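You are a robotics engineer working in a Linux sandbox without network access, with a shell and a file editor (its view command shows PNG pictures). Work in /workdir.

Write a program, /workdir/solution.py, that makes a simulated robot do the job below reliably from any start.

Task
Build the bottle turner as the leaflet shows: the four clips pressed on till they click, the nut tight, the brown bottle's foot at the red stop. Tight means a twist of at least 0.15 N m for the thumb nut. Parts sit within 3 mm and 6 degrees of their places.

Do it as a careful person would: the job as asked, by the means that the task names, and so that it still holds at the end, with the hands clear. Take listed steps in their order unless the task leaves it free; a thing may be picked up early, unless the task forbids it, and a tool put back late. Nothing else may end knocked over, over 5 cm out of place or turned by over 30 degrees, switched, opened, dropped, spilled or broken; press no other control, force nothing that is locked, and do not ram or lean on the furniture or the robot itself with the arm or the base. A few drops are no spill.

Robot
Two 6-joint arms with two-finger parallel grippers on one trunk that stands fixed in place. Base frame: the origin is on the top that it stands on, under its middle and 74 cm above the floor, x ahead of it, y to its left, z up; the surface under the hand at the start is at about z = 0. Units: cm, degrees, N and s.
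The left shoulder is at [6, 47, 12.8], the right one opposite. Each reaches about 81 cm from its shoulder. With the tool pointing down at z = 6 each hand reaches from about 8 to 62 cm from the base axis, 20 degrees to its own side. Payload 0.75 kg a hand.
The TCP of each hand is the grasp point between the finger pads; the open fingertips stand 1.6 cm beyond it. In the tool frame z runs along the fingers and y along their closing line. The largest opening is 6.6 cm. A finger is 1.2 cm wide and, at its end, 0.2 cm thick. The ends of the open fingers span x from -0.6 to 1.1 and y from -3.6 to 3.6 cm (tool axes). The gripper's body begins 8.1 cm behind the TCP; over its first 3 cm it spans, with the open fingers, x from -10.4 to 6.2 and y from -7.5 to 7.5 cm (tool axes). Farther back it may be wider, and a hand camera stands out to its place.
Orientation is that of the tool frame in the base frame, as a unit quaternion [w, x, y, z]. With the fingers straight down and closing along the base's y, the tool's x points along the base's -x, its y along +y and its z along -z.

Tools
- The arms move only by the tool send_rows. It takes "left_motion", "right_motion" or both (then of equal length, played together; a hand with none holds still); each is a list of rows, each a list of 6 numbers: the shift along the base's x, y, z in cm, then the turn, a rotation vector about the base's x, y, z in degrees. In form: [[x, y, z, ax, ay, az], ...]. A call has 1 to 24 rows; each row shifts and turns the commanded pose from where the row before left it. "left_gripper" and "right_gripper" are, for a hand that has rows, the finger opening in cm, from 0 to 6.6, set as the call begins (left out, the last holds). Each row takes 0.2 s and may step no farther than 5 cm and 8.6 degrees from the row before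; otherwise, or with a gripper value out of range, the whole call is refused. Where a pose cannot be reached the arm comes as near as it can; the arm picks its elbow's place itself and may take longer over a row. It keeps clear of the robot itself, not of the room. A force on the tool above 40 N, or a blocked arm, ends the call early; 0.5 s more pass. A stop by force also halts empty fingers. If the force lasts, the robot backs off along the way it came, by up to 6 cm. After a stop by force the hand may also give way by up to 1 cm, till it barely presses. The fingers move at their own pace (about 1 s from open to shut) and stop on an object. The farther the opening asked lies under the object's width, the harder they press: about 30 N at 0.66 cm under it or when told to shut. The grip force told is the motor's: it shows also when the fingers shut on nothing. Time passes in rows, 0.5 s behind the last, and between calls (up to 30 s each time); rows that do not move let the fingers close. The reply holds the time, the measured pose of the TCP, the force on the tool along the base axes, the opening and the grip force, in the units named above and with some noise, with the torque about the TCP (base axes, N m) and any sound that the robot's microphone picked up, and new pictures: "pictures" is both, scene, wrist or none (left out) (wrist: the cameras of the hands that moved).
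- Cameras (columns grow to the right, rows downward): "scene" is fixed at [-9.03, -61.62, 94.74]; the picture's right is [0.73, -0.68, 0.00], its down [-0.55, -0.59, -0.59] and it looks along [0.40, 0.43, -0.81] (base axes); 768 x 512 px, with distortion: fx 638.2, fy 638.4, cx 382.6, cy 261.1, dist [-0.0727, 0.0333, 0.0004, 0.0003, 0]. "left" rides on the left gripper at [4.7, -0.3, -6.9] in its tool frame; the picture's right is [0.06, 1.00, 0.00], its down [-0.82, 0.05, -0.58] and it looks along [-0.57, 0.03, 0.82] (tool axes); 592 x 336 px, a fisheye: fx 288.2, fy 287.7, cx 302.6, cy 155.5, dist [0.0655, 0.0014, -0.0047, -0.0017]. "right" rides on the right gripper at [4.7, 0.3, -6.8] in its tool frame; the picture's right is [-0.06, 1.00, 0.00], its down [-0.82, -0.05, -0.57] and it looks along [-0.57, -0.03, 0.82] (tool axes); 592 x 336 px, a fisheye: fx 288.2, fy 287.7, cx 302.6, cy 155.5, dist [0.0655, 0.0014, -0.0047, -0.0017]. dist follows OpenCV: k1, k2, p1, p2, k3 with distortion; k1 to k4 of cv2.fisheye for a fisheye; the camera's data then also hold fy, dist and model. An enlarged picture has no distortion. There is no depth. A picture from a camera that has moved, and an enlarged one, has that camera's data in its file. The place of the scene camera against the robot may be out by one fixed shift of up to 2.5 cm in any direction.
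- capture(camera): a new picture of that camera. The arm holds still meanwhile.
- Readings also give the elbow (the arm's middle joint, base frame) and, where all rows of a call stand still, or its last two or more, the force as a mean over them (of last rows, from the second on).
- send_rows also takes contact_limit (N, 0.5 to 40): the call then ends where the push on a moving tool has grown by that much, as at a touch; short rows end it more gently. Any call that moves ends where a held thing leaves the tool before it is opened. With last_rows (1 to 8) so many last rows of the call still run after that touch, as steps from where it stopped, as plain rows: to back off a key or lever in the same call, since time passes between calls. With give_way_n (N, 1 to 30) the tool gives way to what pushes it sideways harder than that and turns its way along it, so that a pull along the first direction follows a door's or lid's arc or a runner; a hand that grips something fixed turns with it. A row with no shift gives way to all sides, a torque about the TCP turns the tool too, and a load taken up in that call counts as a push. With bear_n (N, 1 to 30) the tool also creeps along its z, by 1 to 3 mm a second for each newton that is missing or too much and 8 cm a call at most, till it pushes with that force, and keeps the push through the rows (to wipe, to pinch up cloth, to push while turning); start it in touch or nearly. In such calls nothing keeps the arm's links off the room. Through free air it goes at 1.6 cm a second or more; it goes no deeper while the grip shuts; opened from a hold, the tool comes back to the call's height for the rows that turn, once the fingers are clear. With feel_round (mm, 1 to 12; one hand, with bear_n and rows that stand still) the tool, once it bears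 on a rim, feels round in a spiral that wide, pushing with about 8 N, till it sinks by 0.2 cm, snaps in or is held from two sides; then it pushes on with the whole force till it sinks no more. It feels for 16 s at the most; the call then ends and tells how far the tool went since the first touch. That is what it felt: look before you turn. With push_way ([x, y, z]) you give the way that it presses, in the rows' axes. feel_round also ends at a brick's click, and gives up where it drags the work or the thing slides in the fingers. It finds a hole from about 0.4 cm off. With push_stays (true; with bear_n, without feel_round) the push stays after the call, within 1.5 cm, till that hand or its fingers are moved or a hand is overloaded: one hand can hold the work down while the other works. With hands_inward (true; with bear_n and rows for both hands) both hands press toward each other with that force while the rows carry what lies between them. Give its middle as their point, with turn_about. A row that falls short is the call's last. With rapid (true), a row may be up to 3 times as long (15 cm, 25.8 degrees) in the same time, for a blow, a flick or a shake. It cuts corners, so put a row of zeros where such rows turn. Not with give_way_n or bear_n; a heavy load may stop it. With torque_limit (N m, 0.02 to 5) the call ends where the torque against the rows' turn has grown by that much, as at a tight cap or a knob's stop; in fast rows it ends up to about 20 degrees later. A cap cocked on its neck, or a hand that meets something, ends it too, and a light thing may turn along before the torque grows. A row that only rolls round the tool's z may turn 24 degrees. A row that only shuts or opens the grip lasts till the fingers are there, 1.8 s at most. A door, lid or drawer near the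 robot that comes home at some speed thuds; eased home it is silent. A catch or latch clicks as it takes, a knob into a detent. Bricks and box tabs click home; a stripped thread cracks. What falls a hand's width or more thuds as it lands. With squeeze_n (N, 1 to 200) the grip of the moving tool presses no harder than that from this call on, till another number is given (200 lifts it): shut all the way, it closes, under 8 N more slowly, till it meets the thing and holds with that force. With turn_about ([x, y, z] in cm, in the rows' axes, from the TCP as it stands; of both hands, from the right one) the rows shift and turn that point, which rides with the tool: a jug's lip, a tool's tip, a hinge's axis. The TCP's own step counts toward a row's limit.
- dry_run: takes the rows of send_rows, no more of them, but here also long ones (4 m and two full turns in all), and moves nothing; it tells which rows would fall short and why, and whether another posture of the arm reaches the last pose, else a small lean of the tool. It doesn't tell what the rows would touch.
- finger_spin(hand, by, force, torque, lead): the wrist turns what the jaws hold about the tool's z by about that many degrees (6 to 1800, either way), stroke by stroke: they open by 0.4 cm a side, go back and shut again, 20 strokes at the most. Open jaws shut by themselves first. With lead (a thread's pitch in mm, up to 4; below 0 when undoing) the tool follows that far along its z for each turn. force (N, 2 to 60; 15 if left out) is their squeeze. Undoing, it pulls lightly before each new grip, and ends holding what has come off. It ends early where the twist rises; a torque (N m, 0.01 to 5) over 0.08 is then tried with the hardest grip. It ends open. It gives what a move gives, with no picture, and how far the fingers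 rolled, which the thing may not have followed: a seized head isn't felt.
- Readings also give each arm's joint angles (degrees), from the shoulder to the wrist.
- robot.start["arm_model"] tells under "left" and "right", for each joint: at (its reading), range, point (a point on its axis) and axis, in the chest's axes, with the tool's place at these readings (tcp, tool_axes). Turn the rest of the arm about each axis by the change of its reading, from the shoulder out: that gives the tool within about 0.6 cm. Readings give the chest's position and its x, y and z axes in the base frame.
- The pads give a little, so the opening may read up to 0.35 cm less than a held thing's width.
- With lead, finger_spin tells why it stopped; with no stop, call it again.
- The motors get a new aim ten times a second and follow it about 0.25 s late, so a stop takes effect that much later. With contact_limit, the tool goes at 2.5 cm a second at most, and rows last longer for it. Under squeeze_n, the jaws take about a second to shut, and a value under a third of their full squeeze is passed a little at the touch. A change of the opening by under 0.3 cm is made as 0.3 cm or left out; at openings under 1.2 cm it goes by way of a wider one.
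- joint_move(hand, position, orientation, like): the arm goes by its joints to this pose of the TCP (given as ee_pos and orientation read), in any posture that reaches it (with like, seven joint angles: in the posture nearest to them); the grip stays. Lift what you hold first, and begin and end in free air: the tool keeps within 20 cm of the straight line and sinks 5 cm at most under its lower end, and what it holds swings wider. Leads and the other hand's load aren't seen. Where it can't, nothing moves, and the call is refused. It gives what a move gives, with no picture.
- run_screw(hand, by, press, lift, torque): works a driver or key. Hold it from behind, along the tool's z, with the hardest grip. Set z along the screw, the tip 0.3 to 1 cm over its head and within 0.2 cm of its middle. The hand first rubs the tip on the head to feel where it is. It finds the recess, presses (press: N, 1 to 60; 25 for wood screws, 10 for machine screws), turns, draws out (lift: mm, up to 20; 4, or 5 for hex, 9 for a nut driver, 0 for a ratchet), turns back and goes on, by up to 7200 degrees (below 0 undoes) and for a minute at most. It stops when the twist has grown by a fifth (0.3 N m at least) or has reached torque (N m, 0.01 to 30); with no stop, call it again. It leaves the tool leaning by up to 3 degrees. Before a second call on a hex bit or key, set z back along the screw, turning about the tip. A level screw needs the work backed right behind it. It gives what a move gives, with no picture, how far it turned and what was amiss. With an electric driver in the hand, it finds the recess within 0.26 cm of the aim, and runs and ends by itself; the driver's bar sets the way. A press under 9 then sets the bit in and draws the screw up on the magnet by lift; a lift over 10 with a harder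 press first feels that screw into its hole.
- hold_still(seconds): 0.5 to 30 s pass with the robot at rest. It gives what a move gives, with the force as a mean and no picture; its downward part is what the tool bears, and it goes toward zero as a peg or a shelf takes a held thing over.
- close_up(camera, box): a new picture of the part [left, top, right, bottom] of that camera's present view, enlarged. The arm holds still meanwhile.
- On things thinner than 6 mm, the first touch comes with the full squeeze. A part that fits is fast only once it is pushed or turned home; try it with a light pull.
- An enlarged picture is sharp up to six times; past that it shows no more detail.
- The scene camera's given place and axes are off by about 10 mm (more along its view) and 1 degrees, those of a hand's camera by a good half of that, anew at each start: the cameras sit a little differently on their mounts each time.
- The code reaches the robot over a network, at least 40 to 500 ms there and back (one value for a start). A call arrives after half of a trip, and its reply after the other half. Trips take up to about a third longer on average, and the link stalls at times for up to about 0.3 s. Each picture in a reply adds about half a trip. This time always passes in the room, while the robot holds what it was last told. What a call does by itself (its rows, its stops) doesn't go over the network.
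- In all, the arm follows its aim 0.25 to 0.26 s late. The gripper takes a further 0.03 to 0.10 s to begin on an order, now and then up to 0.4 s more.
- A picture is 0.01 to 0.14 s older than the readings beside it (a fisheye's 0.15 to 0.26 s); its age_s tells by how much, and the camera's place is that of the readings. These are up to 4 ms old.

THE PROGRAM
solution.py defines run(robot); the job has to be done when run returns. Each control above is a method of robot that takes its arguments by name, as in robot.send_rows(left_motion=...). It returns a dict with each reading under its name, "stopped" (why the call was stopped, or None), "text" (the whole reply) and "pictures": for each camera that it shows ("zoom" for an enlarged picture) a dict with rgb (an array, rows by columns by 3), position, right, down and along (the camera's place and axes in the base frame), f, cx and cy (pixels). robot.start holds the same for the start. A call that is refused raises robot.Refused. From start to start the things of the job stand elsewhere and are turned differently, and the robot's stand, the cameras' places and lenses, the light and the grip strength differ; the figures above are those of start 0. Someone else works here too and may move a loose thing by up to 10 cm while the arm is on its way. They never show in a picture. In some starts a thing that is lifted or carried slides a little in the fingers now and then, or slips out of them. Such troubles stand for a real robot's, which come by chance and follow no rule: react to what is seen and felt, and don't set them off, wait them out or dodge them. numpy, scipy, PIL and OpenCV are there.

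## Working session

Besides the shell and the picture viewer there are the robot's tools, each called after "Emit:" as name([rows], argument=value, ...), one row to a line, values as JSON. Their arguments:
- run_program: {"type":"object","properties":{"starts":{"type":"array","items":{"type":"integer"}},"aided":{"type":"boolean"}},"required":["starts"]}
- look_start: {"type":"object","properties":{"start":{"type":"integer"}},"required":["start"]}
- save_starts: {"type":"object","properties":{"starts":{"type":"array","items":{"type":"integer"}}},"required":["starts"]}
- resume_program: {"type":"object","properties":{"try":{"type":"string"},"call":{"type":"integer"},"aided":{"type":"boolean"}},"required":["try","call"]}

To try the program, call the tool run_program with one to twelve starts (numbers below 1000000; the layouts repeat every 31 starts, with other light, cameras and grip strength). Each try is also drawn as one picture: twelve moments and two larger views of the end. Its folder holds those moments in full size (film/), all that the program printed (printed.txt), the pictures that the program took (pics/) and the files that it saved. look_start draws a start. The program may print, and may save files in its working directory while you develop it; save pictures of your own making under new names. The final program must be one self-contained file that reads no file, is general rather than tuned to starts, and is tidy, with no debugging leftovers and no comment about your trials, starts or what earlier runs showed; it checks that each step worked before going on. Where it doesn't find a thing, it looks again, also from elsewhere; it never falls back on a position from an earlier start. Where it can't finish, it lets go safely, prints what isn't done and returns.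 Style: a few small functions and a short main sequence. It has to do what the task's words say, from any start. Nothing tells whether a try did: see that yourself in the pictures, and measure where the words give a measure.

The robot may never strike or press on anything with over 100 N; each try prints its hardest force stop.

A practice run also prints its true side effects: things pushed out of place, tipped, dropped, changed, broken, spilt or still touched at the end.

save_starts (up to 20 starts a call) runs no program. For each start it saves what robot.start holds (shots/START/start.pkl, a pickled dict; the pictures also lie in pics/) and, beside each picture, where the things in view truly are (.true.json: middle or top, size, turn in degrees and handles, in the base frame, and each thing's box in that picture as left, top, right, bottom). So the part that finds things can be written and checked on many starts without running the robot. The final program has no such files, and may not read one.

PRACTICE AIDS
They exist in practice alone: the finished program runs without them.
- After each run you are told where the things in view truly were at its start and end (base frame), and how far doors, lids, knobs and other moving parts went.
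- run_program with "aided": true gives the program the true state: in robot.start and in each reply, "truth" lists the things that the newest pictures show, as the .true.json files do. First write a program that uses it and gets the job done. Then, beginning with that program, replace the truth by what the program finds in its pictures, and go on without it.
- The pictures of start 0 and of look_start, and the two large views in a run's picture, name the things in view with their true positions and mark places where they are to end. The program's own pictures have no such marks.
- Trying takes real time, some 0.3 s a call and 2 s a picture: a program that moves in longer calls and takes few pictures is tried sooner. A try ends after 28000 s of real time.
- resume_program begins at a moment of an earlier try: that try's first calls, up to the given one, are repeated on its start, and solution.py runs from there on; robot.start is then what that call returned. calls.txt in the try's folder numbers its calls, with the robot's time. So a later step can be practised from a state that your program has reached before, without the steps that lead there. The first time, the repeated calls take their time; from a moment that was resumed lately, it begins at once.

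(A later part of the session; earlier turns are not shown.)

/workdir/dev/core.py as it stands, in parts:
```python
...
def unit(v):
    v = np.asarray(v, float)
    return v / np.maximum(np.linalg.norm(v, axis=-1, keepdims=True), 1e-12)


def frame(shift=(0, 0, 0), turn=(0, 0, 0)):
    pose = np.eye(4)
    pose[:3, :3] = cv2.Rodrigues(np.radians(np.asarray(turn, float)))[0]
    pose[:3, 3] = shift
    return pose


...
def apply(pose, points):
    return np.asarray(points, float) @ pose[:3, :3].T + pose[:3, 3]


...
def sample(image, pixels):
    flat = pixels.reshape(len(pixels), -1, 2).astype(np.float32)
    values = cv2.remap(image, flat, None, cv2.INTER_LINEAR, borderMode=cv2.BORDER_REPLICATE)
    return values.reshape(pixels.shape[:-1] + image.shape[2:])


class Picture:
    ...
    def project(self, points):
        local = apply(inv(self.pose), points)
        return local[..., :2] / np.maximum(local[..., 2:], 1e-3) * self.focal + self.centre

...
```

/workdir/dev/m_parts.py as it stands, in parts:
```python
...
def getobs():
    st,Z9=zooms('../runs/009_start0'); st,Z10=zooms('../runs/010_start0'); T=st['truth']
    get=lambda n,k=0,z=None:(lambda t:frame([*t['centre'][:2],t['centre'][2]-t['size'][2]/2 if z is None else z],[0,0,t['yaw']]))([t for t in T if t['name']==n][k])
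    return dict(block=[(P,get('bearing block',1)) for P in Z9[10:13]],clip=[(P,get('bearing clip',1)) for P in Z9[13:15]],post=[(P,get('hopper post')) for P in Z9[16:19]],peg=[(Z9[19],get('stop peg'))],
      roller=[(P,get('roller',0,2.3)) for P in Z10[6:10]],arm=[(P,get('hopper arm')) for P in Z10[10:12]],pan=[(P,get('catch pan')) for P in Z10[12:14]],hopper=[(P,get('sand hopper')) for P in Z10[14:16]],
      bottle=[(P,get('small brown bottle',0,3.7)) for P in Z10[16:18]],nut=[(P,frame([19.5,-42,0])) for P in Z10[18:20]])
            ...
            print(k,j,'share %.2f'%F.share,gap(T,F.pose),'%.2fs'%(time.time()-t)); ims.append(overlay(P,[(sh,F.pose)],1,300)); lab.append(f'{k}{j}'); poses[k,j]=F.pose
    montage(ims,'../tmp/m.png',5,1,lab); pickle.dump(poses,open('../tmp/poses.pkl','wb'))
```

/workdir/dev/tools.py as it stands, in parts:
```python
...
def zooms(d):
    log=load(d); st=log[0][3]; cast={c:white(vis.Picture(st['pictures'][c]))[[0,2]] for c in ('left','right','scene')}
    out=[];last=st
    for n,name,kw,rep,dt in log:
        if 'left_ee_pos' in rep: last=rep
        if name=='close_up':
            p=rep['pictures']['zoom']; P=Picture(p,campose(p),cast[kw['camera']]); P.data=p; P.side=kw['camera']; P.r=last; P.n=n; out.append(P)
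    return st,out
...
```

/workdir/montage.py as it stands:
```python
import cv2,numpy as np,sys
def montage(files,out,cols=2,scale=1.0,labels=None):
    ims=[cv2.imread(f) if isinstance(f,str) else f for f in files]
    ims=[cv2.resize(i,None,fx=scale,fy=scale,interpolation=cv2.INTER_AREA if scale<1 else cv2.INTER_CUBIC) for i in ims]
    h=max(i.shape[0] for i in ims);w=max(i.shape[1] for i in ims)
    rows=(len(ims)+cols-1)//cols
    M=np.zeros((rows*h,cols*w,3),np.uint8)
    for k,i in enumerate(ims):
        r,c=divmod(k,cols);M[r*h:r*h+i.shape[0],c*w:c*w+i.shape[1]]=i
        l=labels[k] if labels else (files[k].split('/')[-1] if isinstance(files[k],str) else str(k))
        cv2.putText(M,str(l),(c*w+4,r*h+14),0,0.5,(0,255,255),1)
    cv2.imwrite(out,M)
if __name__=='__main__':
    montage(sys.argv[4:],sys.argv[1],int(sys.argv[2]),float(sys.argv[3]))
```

Emit:
run_program(starts=[1,2,4,8,9,13,17,22,25,28], aided=true)

```text
start 1: the program ran to its end; ended at 16 s after 14 calls; force stops 0; side effects: none; picture: runs/012_start1/film.png
truly, at the start (base frame, cm): turner base middle [30.8, 3.0, 2.3], turned -81.0 degrees; bearing block middle [31.9, 51.1, 2.5], turned -127.0 degrees; bearing block middle [34.5, 27.4, 2.5], turned -111.0 degrees; bearing block middle [18.5, 25.3, 2.5], turned -113.0 degrees; bearing block middle [28.9, 28.1, 2.5], turned -69.0 degrees; roller middle [45.6, 37.3, 2.3], turned -77.0 degrees; roller middle [51.9, 38.8, 2.3], turned -77.0 degrees; small brown bottle middle [47.2, -36.2, 3.7], turned -65.0 degrees; stop peg middle [35.0, -23.8, 4.7], turned 91.0 degrees; hopper post middle [35.2, -30.5, 7.2], turned -89.0 degrees; hopper arm middle [24.4, -35.1, 0.6], turned 168.0 degrees; sand hopper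 middle [35.3, -38.3, 3.7], turned 91.0 degrees; catch pan middle [16.3, -22.5, 1.5], turned -85.0 degrees; bearing clip middle [19.4, 41.1, 0.7], turned -123.0 degrees; bearing clip middle [28.5, 42.3, 0.7], turned -88.0 degrees; bearing clip middle [12.1, 25.1, 0.7], turned -128.0 degrees
truly, at the end (base frame, cm): turner base middle [30.8, 3.0, 2.3], turned -81.0 degrees; bearing block middle [31.9, 51.1, 2.5], turned -127.0 degrees; bearing block middle [34.5, 27.4, 2.5], turned -111.0 degrees; bearing block middle [18.5, 25.3, 2.5], turned -113.0 degrees; bearing block middle [28.9, 28.1, 2.5], turned -69.0 degrees; roller middle [45.6, 37.3, 2.3], turned -77.0 degrees; roller middle [51.9, 38.8, 2.3], turned -77.0 degrees; small brown bottle middle [47.2, -36.2, 3.7], turned -65.0 degrees; stop peg middle [35.0, -23.8, 4.7], turned 91.0 degrees; hopper post middle [35.2, -30.5, 7.2], turned -89.0 degrees; hopper arm middle [24.4, -35.1, 0.6], turned 168.0 degrees; sand hopper middle [35.3, -38.3, 3.7], turned 91.0 degrees; catch pan middle [16.3, -22.5, 1.5], turned -85.0 degrees; bearing clip middle [19.4, 41.1, 0.7], turned -123.0 degrees; bearing clip middle [28.5, 42.3, 0.7], turned -88.0 degrees; bearing clip middle [12.1, 25.1, 0.7], turned -128.0 degrees

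start 2: the program ran to its end; ended at 17 s after 14 calls; force stops 0; side effects: none; picture: runs/012_start2/film.png
truly, at the start (base frame, cm): turner base middle [31.3, 4.1, 2.3], turned -107.0 degrees; bearing block middle [32.6, 47.9, 2.5], turned -78.0 degrees; bearing block middle [17.4, 33.9, 2.5], turned -71.0 degrees; bearing block middle [38.9, 36.6, 2.5], turned -85.0 degrees; bearing block middle [35.1, 29.1, 2.5], turned -96.0 degrees; roller middle [50.4, 37.0, 2.3], turned -90.0 degrees; roller middle [56.8, 37.0, 2.3], turned -90.0 degrees; small brown bottle middle [44.3, -37.5, 3.7], turned -91.0 degrees; stop peg middle [36.4, -27.1, 4.7], turned 84.0 degrees; hopper post middle [35.8, -33.8, 7.2], turned -96.0 degrees; hopper arm middle [13.2, -23.7, 0.6], turned -152.0 degrees; sand hopper middle [35.0, -41.6, 3.7], turned 84.0 degrees; catch pan middle [23.2, -20.9, 1.5], turned -105.0 degrees; bearing clip middle [31.0, 33.7, 0.7], turned -94.0 degrees; bearing clip middle [12.6, 36.2, 0.7], turned -122.0 degrees; bearing clip middle [36.3, 39.8, 0.7], turned -93.0 degrees
truly, at the end (base frame, cm): turner base middle [31.3, 4.1, 2.3], turned -107.0 degrees; bearing block middle [32.6, 47.9, 2.5], turned -78.0 degrees; bearing block middle [17.4, 33.9, 2.5], turned -71.0 degrees; bearing block middle [38.9, 36.6, 2.5], turned -85.0 degrees; bearing block middle [35.1, 29.1, 2.5], turned -96.0 degrees; roller middle [50.4, 37.0, 2.3], turned -90.0 degrees; roller middle [56.8, 37.0, 2.3], turned -90.0 degrees; small brown bottle middle [44.3, -37.5, 3.7], turned -91.0 degrees; stop peg middle [36.4, -27.1, 4.7], turned 84.0 degrees; hopper post middle [35.8, -33.8, 7.2], turned -96.0 degrees; hopper arm middle [13.2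, -23.7, 0.6], turned -152.0 degrees; sand hopper middle [35.0, -41.6, 3.7], turned 84.0 degrees; catch pan middle [23.2, -20.9, 1.5], turned -105.0 degrees; bearing clip middle [31.0, 33.7, 0.7], turned -94.0 degrees; bearing clip middle [12.6, 36.2, 0.7], turned -122.0 degrees; bearing clip middle [36.3, 39.8, 0.7], turned -93.0 degrees

start 4: the program ran to its end; ended at 20 s after 14 calls; force stops 0; side effects: none; picture: runs/012_start4/film.png
truly, at the start (base frame, cm): turner base middle [33.3, 2.6, 2.3], turned -80.0 degrees; bearing block middle [32.4, 47.2, 2.5], turned -61.0 degrees; bearing block middle [35.7, 29.1, 2.5], turned -111.0 degrees; bearing block middle [33.1, 38.2, 2.5], turned -70.0 degrees; bearing block middle [30.2, 30.9, 2.5], turned -106.0 degrees; roller middle [46.6, 36.5, 2.3], turned -64.0 degrees; roller middle [52.3, 39.2, 2.3], turned -64.0 degrees; small brown bottle middle [46.0, -37.2, 3.7], turned -82.0 degrees; stop peg middle [35.9, -19.5, 4.7], turned 79.0 degrees; hopper post middle [34.6, -26.1, 7.2], turned -101.0 degrees; hopper arm middle [13.0, -30.1, 0.6], turned 177.0 degrees; sand hopper middle [33.2, -33.7, 3.7], turned 79.0 degrees; catch pan middle [13.8, -14.9, 1.5], turned -119.0 degrees; bearing clip middle [17.8, 45.3, 0.7], turned -61.0 degrees; bearing clip middle [24.8, 38.3, 0.7], turned -77.0 degrees; bearing clip middle [11.2, 26.5, 0.7], turned -108.0 degrees
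truly, at the end (base frame, cm): turner base middle [33.3, 2.6, 2.3], turned -80.0 degrees; bearing block middle [32.4, 47.2, 2.5], turned -61.0 degrees; bearing block middle [35.7, 29.1, 2.5], turned -111.0 degrees; bearing block middle [33.1, 38.2, 2.5], turned -70.0 degrees; bearing block middle [30.2, 30.9, 2.5], turned -106.0 degrees; roller middle [46.6, 36.5, 2.3], turned -64.0 degrees; roller middle [52.3, 39.2, 2.3], turned -64.0 degrees; small brown bottle middle [46.0, -37.2, 3.7], turned -82.0 degrees; stop peg middle [35.9, -19.5, 4.7], turned 79.0 degrees; hopper post middle [34.6, -26.1, 7.2], turned -101.0 degrees; hopper arm middle [13.0, -30.1, 0.6], turned 177.0 degrees; sand hopper middle [33.2, -33.7, 3.7], turned 79.0 degrees; catch pan middle [13.8, -14.9, 1.5], turned -119.0 degrees; bearing clip middle [17.8, 45.3, 0.7], turned -61.0 degrees; bearing clip middle [24.8, 38.3, 0.7], turned -77.0 degrees; bearing clip middle [11.2, 26.5, 0.7], turned -108.0 degrees

start 8: the program ran to its end; ended at 17 s after 14 calls; force stops 0; side effects: none; picture: runs/012_start8/film.png
truly, at the start (base frame, cm): turner base middle [32.2, 4.6, 2.3], turned -73.0 degrees; bearing block middle [19.2, 46.0, 2.5], turned -118.0 degrees; bearing block middle [32.0, 37.9, 2.5], turned -74.0 degrees; bearing block middle [30.1, 32.0, 2.5], turned -100.0 degrees; bearing block middle [33.2, 28.6, 2.5], turned -96.0 degrees; roller middle [39.7, 34.9, 2.3], turned -95.0 degrees; roller middle [46.1, 34.4, 2.3], turned -95.0 degrees; small brown bottle middle [51.2, -32.4, 3.7], turned -84.0 degrees; stop peg middle [34.9, -23.8, 4.7], turned 80.0 degrees; hopper post middle [33.7, -30.4, 7.2], turned -100.0 degrees; hopper arm middle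 [22.5, -26.4, 0.6], turned 168.0 degrees; sand hopper middle [32.4, -38.1, 3.7], turned 80.0 degrees; catch pan middle [13.6, -10.2, 1.5], turned -101.0 degrees; bearing clip middle [31.4, 47.9, 0.7], turned -55.0 degrees; bearing clip middle [23.3, 38.6, 0.7], turned -67.0 degrees; bearing clip middle [21.9, 30.7, 0.7], turned -85.0 degrees
truly, at the end (base frame, cm): turner base middle [32.2, 4.6, 2.3], turned -73.0 degrees; bearing block middle [19.2, 46.0, 2.5], turned -118.0 degrees; bearing block middle [32.0, 37.9, 2.5], turned -74.0 degrees; bearing block middle [30.1, 32.0, 2.5], turned -100.0 degrees; bearing block middle [33.2, 28.6, 2.5], turned -96.0 degrees; roller middle [39.7, 34.9, 2.3], turned -95.0 degrees; roller middle [46.1, 34.4, 2.3], turned -95.0 degrees; small brown bottle middle [51.2, -32.4, 3.7], turned -84.0 degrees; stop peg middle [34.9, -23.8, 4.7], turned 80.0 degrees; hopper post middle [33.7, -30.4, 7.2], turned -100.0 degrees; hopper arm middle [22.5, -26.4, 0.6], turned 168.0 degrees; sand hopper middle [32.4, -38.1, 3.7], turned 80.0 degrees; catch pan middle [13.6, -10.2, 1.5], turned -101.0 degrees; bearing clip middle [31.4, 47.9, 0.7], turned -55.0 degrees; bearing clip middle [23.3, 38.6, 0.7], turned -67.0 degrees; bearing clip middle [21.9, 30.7, 0.7], turned -85.0 degrees

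start 9: the program ran to its end; ended at 19 s after 14 calls; force stops 0; side effects: none; picture: runs/012_start9/film.png
truly, at the start (base frame, cm): turner base middle [30.8, 7.3, 2.3], turned -78.0 degrees; bearing block middle [29.6, 46.5, 2.5], turned -75.0 degrees; bearing block middle [35.4, 33.1, 2.5], turned -119.0 degrees; bearing block middle [27.8, 30.5, 2.5], turned -86.0 degrees; bearing block middle [33.8, 27.5, 2.5], turned -95.0 degrees; roller middle [45.5, 37.4, 2.3], turned -66.0 degrees; roller middle [51.3, 40.0, 2.3], turned -66.0 degrees; small brown bottle middle [50.9, -33.6, 3.7], turned -75.0 degrees; stop peg middle [36.8, -19.0, 4.7], turned 88.0 degrees; hopper post middle [36.6, -25.7, 7.2], turned -92.0 degrees; hopper arm middle [28.2, -38.3, 0.6], turned -154.0 degrees; sand hopper middle [36.3, -33.5, 3.7], turned 88.0 degrees; catch pan middle [18.9, -24.2, 1.5], turned -92.0 degrees; bearing clip middle [17.6, 32.1, 0.7], turned -91.0 degrees; bearing clip middle [14.4, 37.6, 0.7], turned -72.0 degrees; bearing clip middle [28.4, 37.7, 0.7], turned -110.0 degrees
truly, at the end (base frame, cm): turner base middle [30.8, 7.3, 2.3], turned -78.0 degrees; bearing block middle [29.6, 46.5, 2.5], turned -75.0 degrees; bearing block middle [35.4, 33.1, 2.5], turned -119.0 degrees; bearing block middle [27.8, 30.5, 2.5], turned -86.0 degrees; bearing block middle [33.8, 27.5, 2.5], turned -95.0 degrees; roller middle [45.5, 37.4, 2.3], turned -66.0 degrees; roller middle [51.3, 40.0, 2.3], turned -66.0 degrees; small brown bottle middle [50.9, -33.6, 3.7], turned -75.0 degrees; stop peg middle [36.8, -19.0, 4.7], turned 88.0 degrees; hopper post middle [36.6, -25.7, 7.2], turned -92.0 degrees; hopper arm middle [28.2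, -38.3, 0.6], turned -154.0 degrees; sand hopper middle [36.3, -33.5, 3.7], turned 88.0 degrees; catch pan middle [18.9, -24.2, 1.5], turned -92.0 degrees; bearing clip middle [17.6, 32.1, 0.7], turned -91.0 degrees; bearing clip middle [14.4, 37.6, 0.7], turned -72.0 degrees; bearing clip middle [28.4, 37.7, 0.7], turned -110.0 degrees

start 13: the program ran to its end; ended at 15 s after 14 calls; force stops 0; side effects: none; picture: runs/012_start13/film.png
truly, at the start (base frame, cm): turner base middle [32.4, 6.8, 2.3], turned -109.0 degrees; bearing block middle [38.1, 34.1, 2.5], turned -79.0 degrees; bearing block middle [19.3, 42.2, 2.5], turned -120.0 degrees; bearing block middle [35.8, 26.8, 2.5], turned -91.0 degrees; bearing block middle [36.0, 30.2, 2.5], turned -80.0 degrees; roller middle [44.9, 37.2, 2.3], turned -90.0 degrees; roller middle [51.3, 37.3, 2.3], turned -90.0 degrees; small brown bottle middle [56.2, -32.0, 3.7], turned -112.0 degrees; stop peg middle [36.5, -22.4, 4.7], turned 84.0 degrees; hopper post middle [35.8, -29.1, 7.2], turned -96.0 degrees; hopper arm middle [13.2, -25.0, 0.6], turned 168.0 degrees; sand hopper middle [34.9, -36.8, 3.7], turned 84.0 degrees; catch pan middle [25.9, -22.1, 1.5], turned -70.0 degrees; bearing clip middle [27.5, 50.7, 0.7], turned -128.0 degrees; bearing clip middle [24.6, 43.2, 0.7], turned -63.0 degrees; bearing clip middle [30.1, 35.4, 0.7], turned -68.0 degrees
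truly, at the end (base frame, cm): turner base middle [32.4, 6.8, 2.3], turned -109.0 degrees; bearing block middle [38.1, 34.1, 2.5], turned -79.0 degrees; bearing block middle [19.3, 42.2, 2.5], turned -120.0 degrees; bearing block middle [35.8, 26.8, 2.5], turned -91.0 degrees; bearing block middle [36.0, 30.2, 2.5], turned -80.0 degrees; roller middle [44.9, 37.2, 2.3], turned -90.0 degrees; roller middle [51.3, 37.3, 2.3], turned -90.0 degrees; small brown bottle middle [56.2, -32.0, 3.7], turned -112.0 degrees; stop peg middle [36.5, -22.4, 4.7], turned 84.0 degrees; hopper post middle [35.8, -29.1, 7.2], turned -96.0 degrees; hopper arm middle [13.2, -25.0, 0.6], turned 168.0 degrees; sand hopper middle [34.9, -36.8, 3.7], turned 84.0 degrees; catch pan middle [25.9, -22.1, 1.5], turned -70.0 degrees; bearing clip middle [27.5, 50.7, 0.7], turned -128.0 degrees; bearing clip middle [24.6, 43.2, 0.7], turned -63.0 degrees; bearing clip middle [30.1, 35.4, 0.7], turned -68.0 degrees

start 17: the program ran to its end; ended at 18 s after 14 calls; force stops 0; side effects: none; picture: runs/012_start17/film.png
truly, at the start (base frame, cm): turner base middle [33.5, 7.7, 2.3], turned -90.0 degrees; bearing block middle [32.1, 50.1, 2.5], turned -121.0 degrees; bearing block middle [32.8, 42.5, 2.5], turned -119.0 degrees; bearing block middle [30.3, 33.4, 2.5], turned -75.0 degrees; bearing block middle [28.4, 28.5, 2.5], turned -60.0 degrees; roller middle [42.2, 39.3, 2.3], turned -83.0 degrees; roller middle [48.5, 40.1, 2.3], turned -83.0 degrees; small brown bottle middle [48.2, -34.1, 3.7], turned -70.0 degrees; stop peg middle [35.6, -23.3, 4.7], turned 79.0 degrees; hopper post middle [34.4, -29.8, 7.2], turned -101.0 degrees; hopper arm middle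 [18.3, -32.1, 0.6], turned -175.0 degrees; sand hopper middle [32.9, -37.5, 3.7], turned 79.0 degrees; catch pan middle [13.9, -9.8, 1.5], turned -113.0 degrees; bearing clip middle [31.0, 36.9, 0.7], turned -97.0 degrees; bearing clip middle [19.0, 39.1, 0.7], turned -120.0 degrees; bearing clip middle [18.4, 27.1, 0.7], turned -89.0 degrees
truly, at the end (base frame, cm): turner base middle [33.5, 7.7, 2.3], turned -90.0 degrees; bearing block middle [32.1, 50.1, 2.5], turned -121.0 degrees; bearing block middle [32.8, 42.5, 2.5], turned -119.0 degrees; bearing block middle [30.3, 33.4, 2.5], turned -75.0 degrees; bearing block middle [28.4, 28.5, 2.5], turned -60.0 degrees; roller middle [42.2, 39.3, 2.3], turned -83.0 degrees; roller middle [48.5, 40.1, 2.3], turned -83.0 degrees; small brown bottle middle [48.2, -34.1, 3.7], turned -70.0 degrees; stop peg middle [35.6, -23.3, 4.7], turned 79.0 degrees; hopper post middle [34.4, -29.8, 7.2], turned -101.0 degrees; hopper arm middle [18.3, -32.1, 0.6], turned -175.0 degrees; sand hopper middle [32.9, -37.5, 3.7], turned 79.0 degrees; catch pan middle [13.9, -9.8, 1.5], turned -113.0 degrees; bearing clip middle [31.0, 36.9, 0.7], turned -97.0 degrees; bearing clip middle [19.0, 39.1, 0.7], turned -120.0 degrees; bearing clip middle [18.4, 27.1, 0.7], turned -89.0 degrees

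start 22: the program ran to its end; ended at 16 s after 14 calls; force stops 0; side effects: none; picture: runs/012_start22/film.png
truly, at the start (base frame, cm): turner base middle [34.6, 11.5, 2.3], turned -88.0 degrees; bearing block middle [18.8, 47.1, 2.5], turned -99.0 degrees; bearing block middle [28.4, 46.9, 2.5], turned -107.0 degrees; bearing block middle [23.6, 30.6, 2.5], turned -81.0 degrees; bearing block middle [27.8, 34.1, 2.5], turned -117.0 degrees; roller middle [40.1, 41.9, 2.3], turned -99.0 degrees; roller middle [46.4, 40.9, 2.3], turned -99.0 degrees; small brown bottle middle [48.7, -26.5, 3.7], turned -112.0 degrees; stop peg middle [34.5, -17.9, 4.7], turned 85.0 degrees; hopper post middle [33.9, -24.6, 7.2], turned -95.0 degrees; hopper arm middle [25.0, -26.7, 0.6], turned 171.0 degrees; sand hopper middle [33.2, -32.4, 3.7], turned 85.0 degrees; catch pan middle [21.4, -7.6, 1.5], turned -89.0 degrees; bearing clip middle [23.1, 53.8, 0.7], turned -99.0 degrees; bearing clip middle [30.1, 50.8, 0.7], turned -104.0 degrees; bearing clip middle [21.3, 42.2, 0.7], turned -89.0 degrees
truly, at the end (base frame, cm): turner base middle [34.6, 11.5, 2.3], turned -88.0 degrees; bearing block middle [18.8, 47.1, 2.5], turned -99.0 degrees; bearing block middle [28.4, 46.9, 2.5], turned -107.0 degrees; bearing block middle [23.6, 30.6, 2.5], turned -81.0 degrees; bearing block middle [27.8, 34.1, 2.5], turned -117.0 degrees; roller middle [40.1, 41.9, 2.3], turned -99.0 degrees; roller middle [46.4, 40.9, 2.3], turned -99.0 degrees; small brown bottle middle [48.7, -26.5, 3.7], turned -112.0 degrees; stop peg middle [34.5, -17.9, 4.7], turned 85.0 degrees; hopper post middle [33.9, -24.6, 7.2], turned -95.0 degrees; hopper arm middle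 [25.0, -26.7, 0.6], turned 171.0 degrees; sand hopper middle [33.2, -32.4, 3.7], turned 85.0 degrees; catch pan middle [21.4, -7.6, 1.5], turned -89.0 degrees; bearing clip middle [23.1, 53.8, 0.7], turned -99.0 degrees; bearing clip middle [30.1, 50.8, 0.7], turned -104.0 degrees; bearing clip middle [21.3, 42.2, 0.7], turned -89.0 degrees

start 25: the program ran to its end; ended at 20 s after 14 calls; force stops 0; side effects: none; picture: runs/012_start25/film.png
truly, at the start (base frame, cm): turner base middle [36.2, 6.9, 2.3], turned -65.0 degrees; bearing block middle [30.7, 46.4, 2.5], turned -60.0 degrees; bearing block middle [19.3, 41.2, 2.5], turned -116.0 degrees; bearing block middle [28.4, 36.9, 2.5], turned -125.0 degrees; bearing block middle [29.4, 29.1, 2.5], turned -86.0 degrees; roller middle [39.7, 37.8, 2.3], turned -75.0 degrees; roller middle [45.9, 39.5, 2.3], turned -75.0 degrees; small brown bottle middle [54.1, -31.9, 3.7], turned -83.0 degrees; stop peg middle [34.1, -19.4, 4.7], turned 95.0 degrees; hopper post middle [34.7, -26.1, 7.2], turned -85.0 degrees; hopper arm middle [27.0, -37.9, 0.6], turned -176.0 degrees; sand hopper middle [35.4, -33.8, 3.7], turned 95.0 degrees; catch pan middle [14.8, -15.1, 1.5], turned -121.0 degrees; bearing clip middle [18.0, 46.4, 0.7], turned -57.0 degrees; bearing clip middle [31.3, 32.6, 0.7], turned -85.0 degrees; bearing clip middle [20.2, 35.5, 0.7], turned -117.0 degrees
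truly, at the end (base frame, cm): turner base middle [36.2, 6.9, 2.3], turned -65.0 degrees; bearing block middle [30.7, 46.4, 2.5], turned -60.0 degrees; bearing block middle [19.3, 41.2, 2.5], turned -116.0 degrees; bearing block middle [28.4, 36.9, 2.5], turned -125.0 degrees; bearing block middle [29.4, 29.1, 2.5], turned -86.0 degrees; roller middle [39.7, 37.8, 2.3], turned -75.0 degrees; roller middle [45.9, 39.5, 2.3], turned -75.0 degrees; small brown bottle middle [54.1, -31.9, 3.7], turned -83.0 degrees; stop peg middle [34.1, -19.4, 4.7], turned 95.0 degrees; hopper post middle [34.7, -26.1, 7.2], turned -85.0 degrees; hopper arm middle [27.0, -37.9, 0.6], turned -176.0 degrees; sand hopper middle [35.4, -33.8, 3.7], turned 95.0 degrees; catch pan middle [14.8, -15.1, 1.5], turned -121.0 degrees; bearing clip middle [18.0, 46.4, 0.7], turned -57.0 degrees; bearing clip middle [31.3, 32.6, 0.7], turned -85.0 degrees; bearing clip middle [20.2, 35.5, 0.7], turned -117.0 degrees

start 28: the program ran to its end; ended at 18 s after 14 calls; force stops 0; side effects: none; picture: runs/012_start28/film.png
truly, at the start (base frame, cm): turner base middle [37.4, 1.4, 2.3], turned -88.0 degrees; bearing block middle [32.0, 43.1, 2.5], turned -114.0 degrees; bearing block middle [35.9, 35.5, 2.5], turned -80.0 degrees; bearing block middle [29.6, 20.8, 2.5], turned -61.0 degrees; bearing block middle [19.2, 27.7, 2.5], turned -81.0 degrees; roller middle [47.3, 39.8, 2.3], turned -118.0 degrees; roller middle [52.9, 36.8, 2.3], turned -118.0 degrees; small brown bottle middle [55.2, -33.5, 3.7], turned -86.0 degrees; stop peg middle [33.3, -21.5, 4.7], turned 99.0 degrees; hopper post middle [34.3, -28.1, 7.2], turned -81.0 degrees; hopper arm middle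 [26.1, -28.5, 0.6], turned -173.0 degrees; sand hopper middle [35.5, -35.8, 3.7], turned 99.0 degrees; catch pan middle [17.2, -20.1, 1.5], turned -61.0 degrees; bearing clip middle [20.9, 49.3, 0.7], turned -82.0 degrees; bearing clip middle [26.8, 37.0, 0.7], turned -72.0 degrees; bearing clip middle [25.2, 31.2, 0.7], turned -86.0 degrees
truly, at the end (base frame, cm): turner base middle [37.4, 1.4, 2.3], turned -88.0 degrees; bearing block middle [32.0, 43.1, 2.5], turned -114.0 degrees; bearing block middle [35.9, 35.5, 2.5], turned -80.0 degrees; bearing block middle [29.6, 20.8, 2.5], turned -61.0 degrees; bearing block middle [19.2, 27.7, 2.5], turned -81.0 degrees; roller middle [47.3, 39.8, 2.3], turned -118.0 degrees; roller middle [52.9, 36.8, 2.3], turned -118.0 degrees; small brown bottle middle [55.2, -33.5, 3.7], turned -86.0 degrees; stop peg middle [33.3, -21.5, 4.7], turned 99.0 degrees; hopper post middle [34.3, -28.1, 7.2], turned -81.0 degrees; hopper arm middle [26.1, -28.5, 0.6], turned -173.0 degrees; sand hopper middle [35.5, -35.8, 3.7], turned 99.0 degrees; catch pan middle [17.2, -20.1, 1.5], turned -61.0 degrees; bearing clip middle [20.9, 49.3, 0.7], turned -82.0 degrees; bearing clip middle [26.8, 37.0, 0.7], turned -72.0 degrees; bearing clip middle [25.2, 31.2, 0.7], turned -86.0 degrees
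```

```bash
cd /workdir
python3 montage.py tmp/m.png 6 0.44 $(for s in 2 13 22 25; do ls runs/012_start$s/pics/*zoom.png; done)
```

```text
(no output)
```

View /workdir/tmp/m.png

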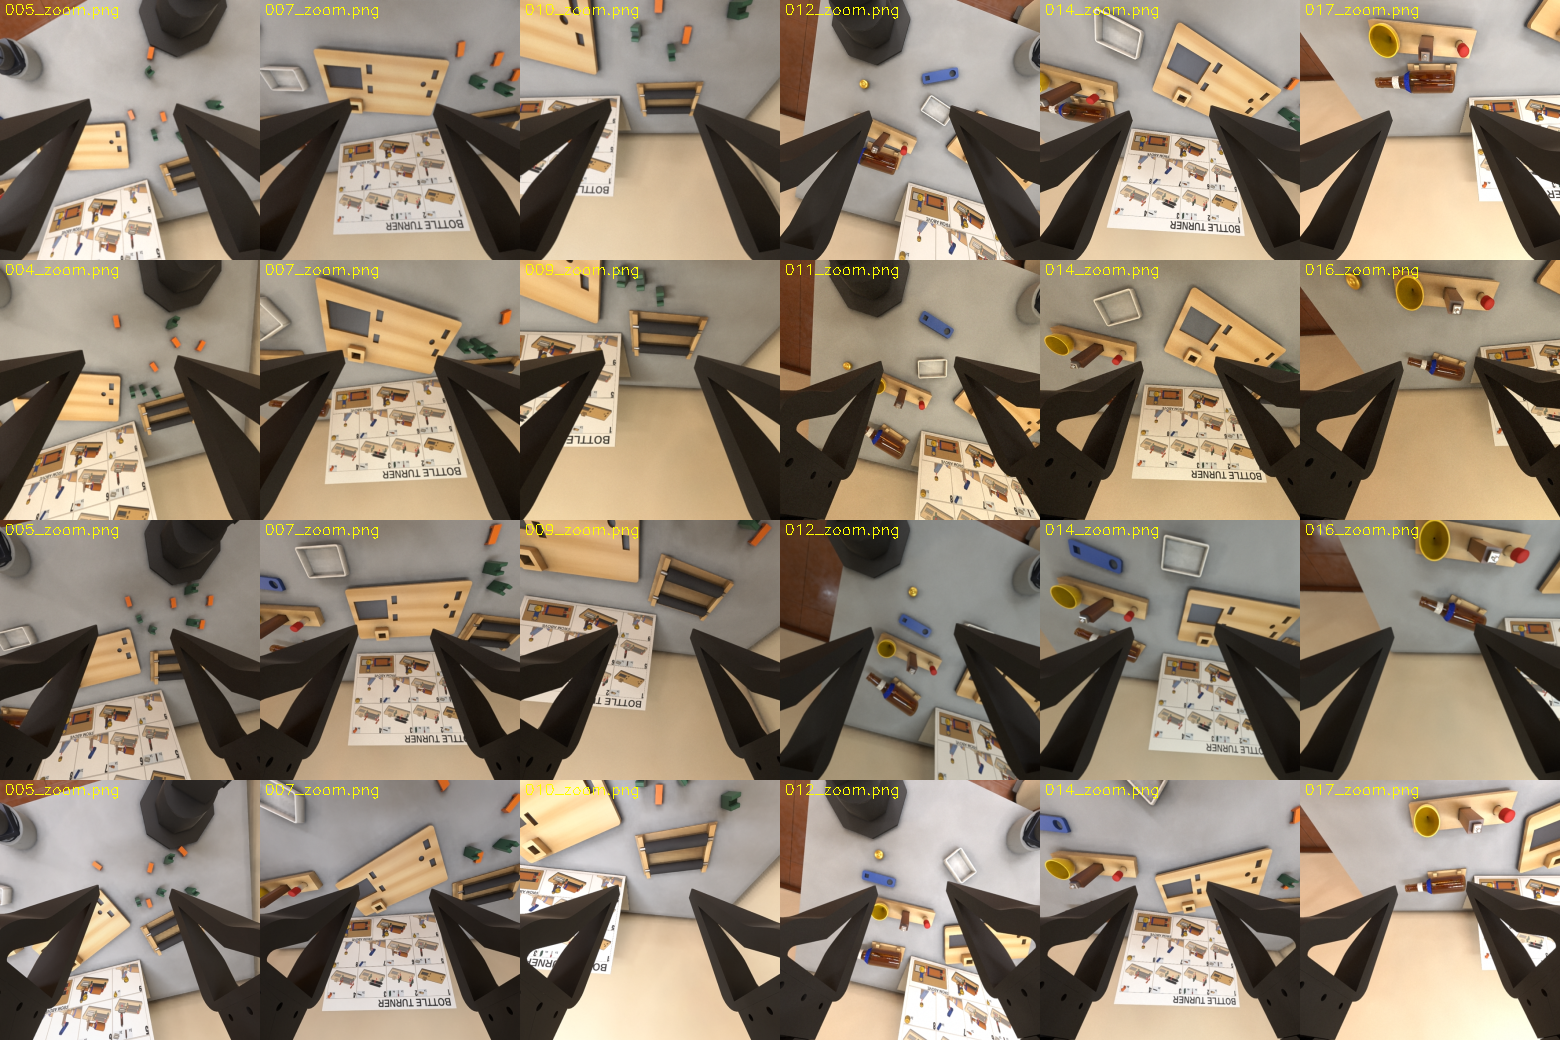

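```bash
cd /workdir/dev; cat > m_bottle.py <<'E'
from m_parts import *
st,Z=zooms('../runs/010_start0'); ims=[]
for P in Z[16:18]:
    T=frame([51.8+.9,-45.1+.8,3.7-.3],[0,0,-124]); e=apply(inv(T),P.pose[:3,3]); up=unit([0,e[2],-e[1]])
    a,b=np.meshgrid(np.arange(-12,12,1/60),np.arange(-4,4,1/60)); X=a[...,None]*[1,0,0]+b[...,None]*up
    im=sample(P.data['rgb'][:,:,::-1].copy(),P.project(apply(T,X)))
    for v in range(-12,13): cv2.line(im,((v+12)*60,0),((v+12)*60,480),(0,255,0),1); cv2.putText(im,str(v),((v+12)*60+2,12),0,.4,(0,0,255))
    for v in range(-4,4): cv2.line(im,(0,(v+4)*60),(1440,(v+4)*60),(0,255,0),1)
    ims.append(im)
cv2.imwrite('../tmp/m.png',np.vstack(ims)[:480])
E
python3 m_bottle.py
```

```text
(no output)
```

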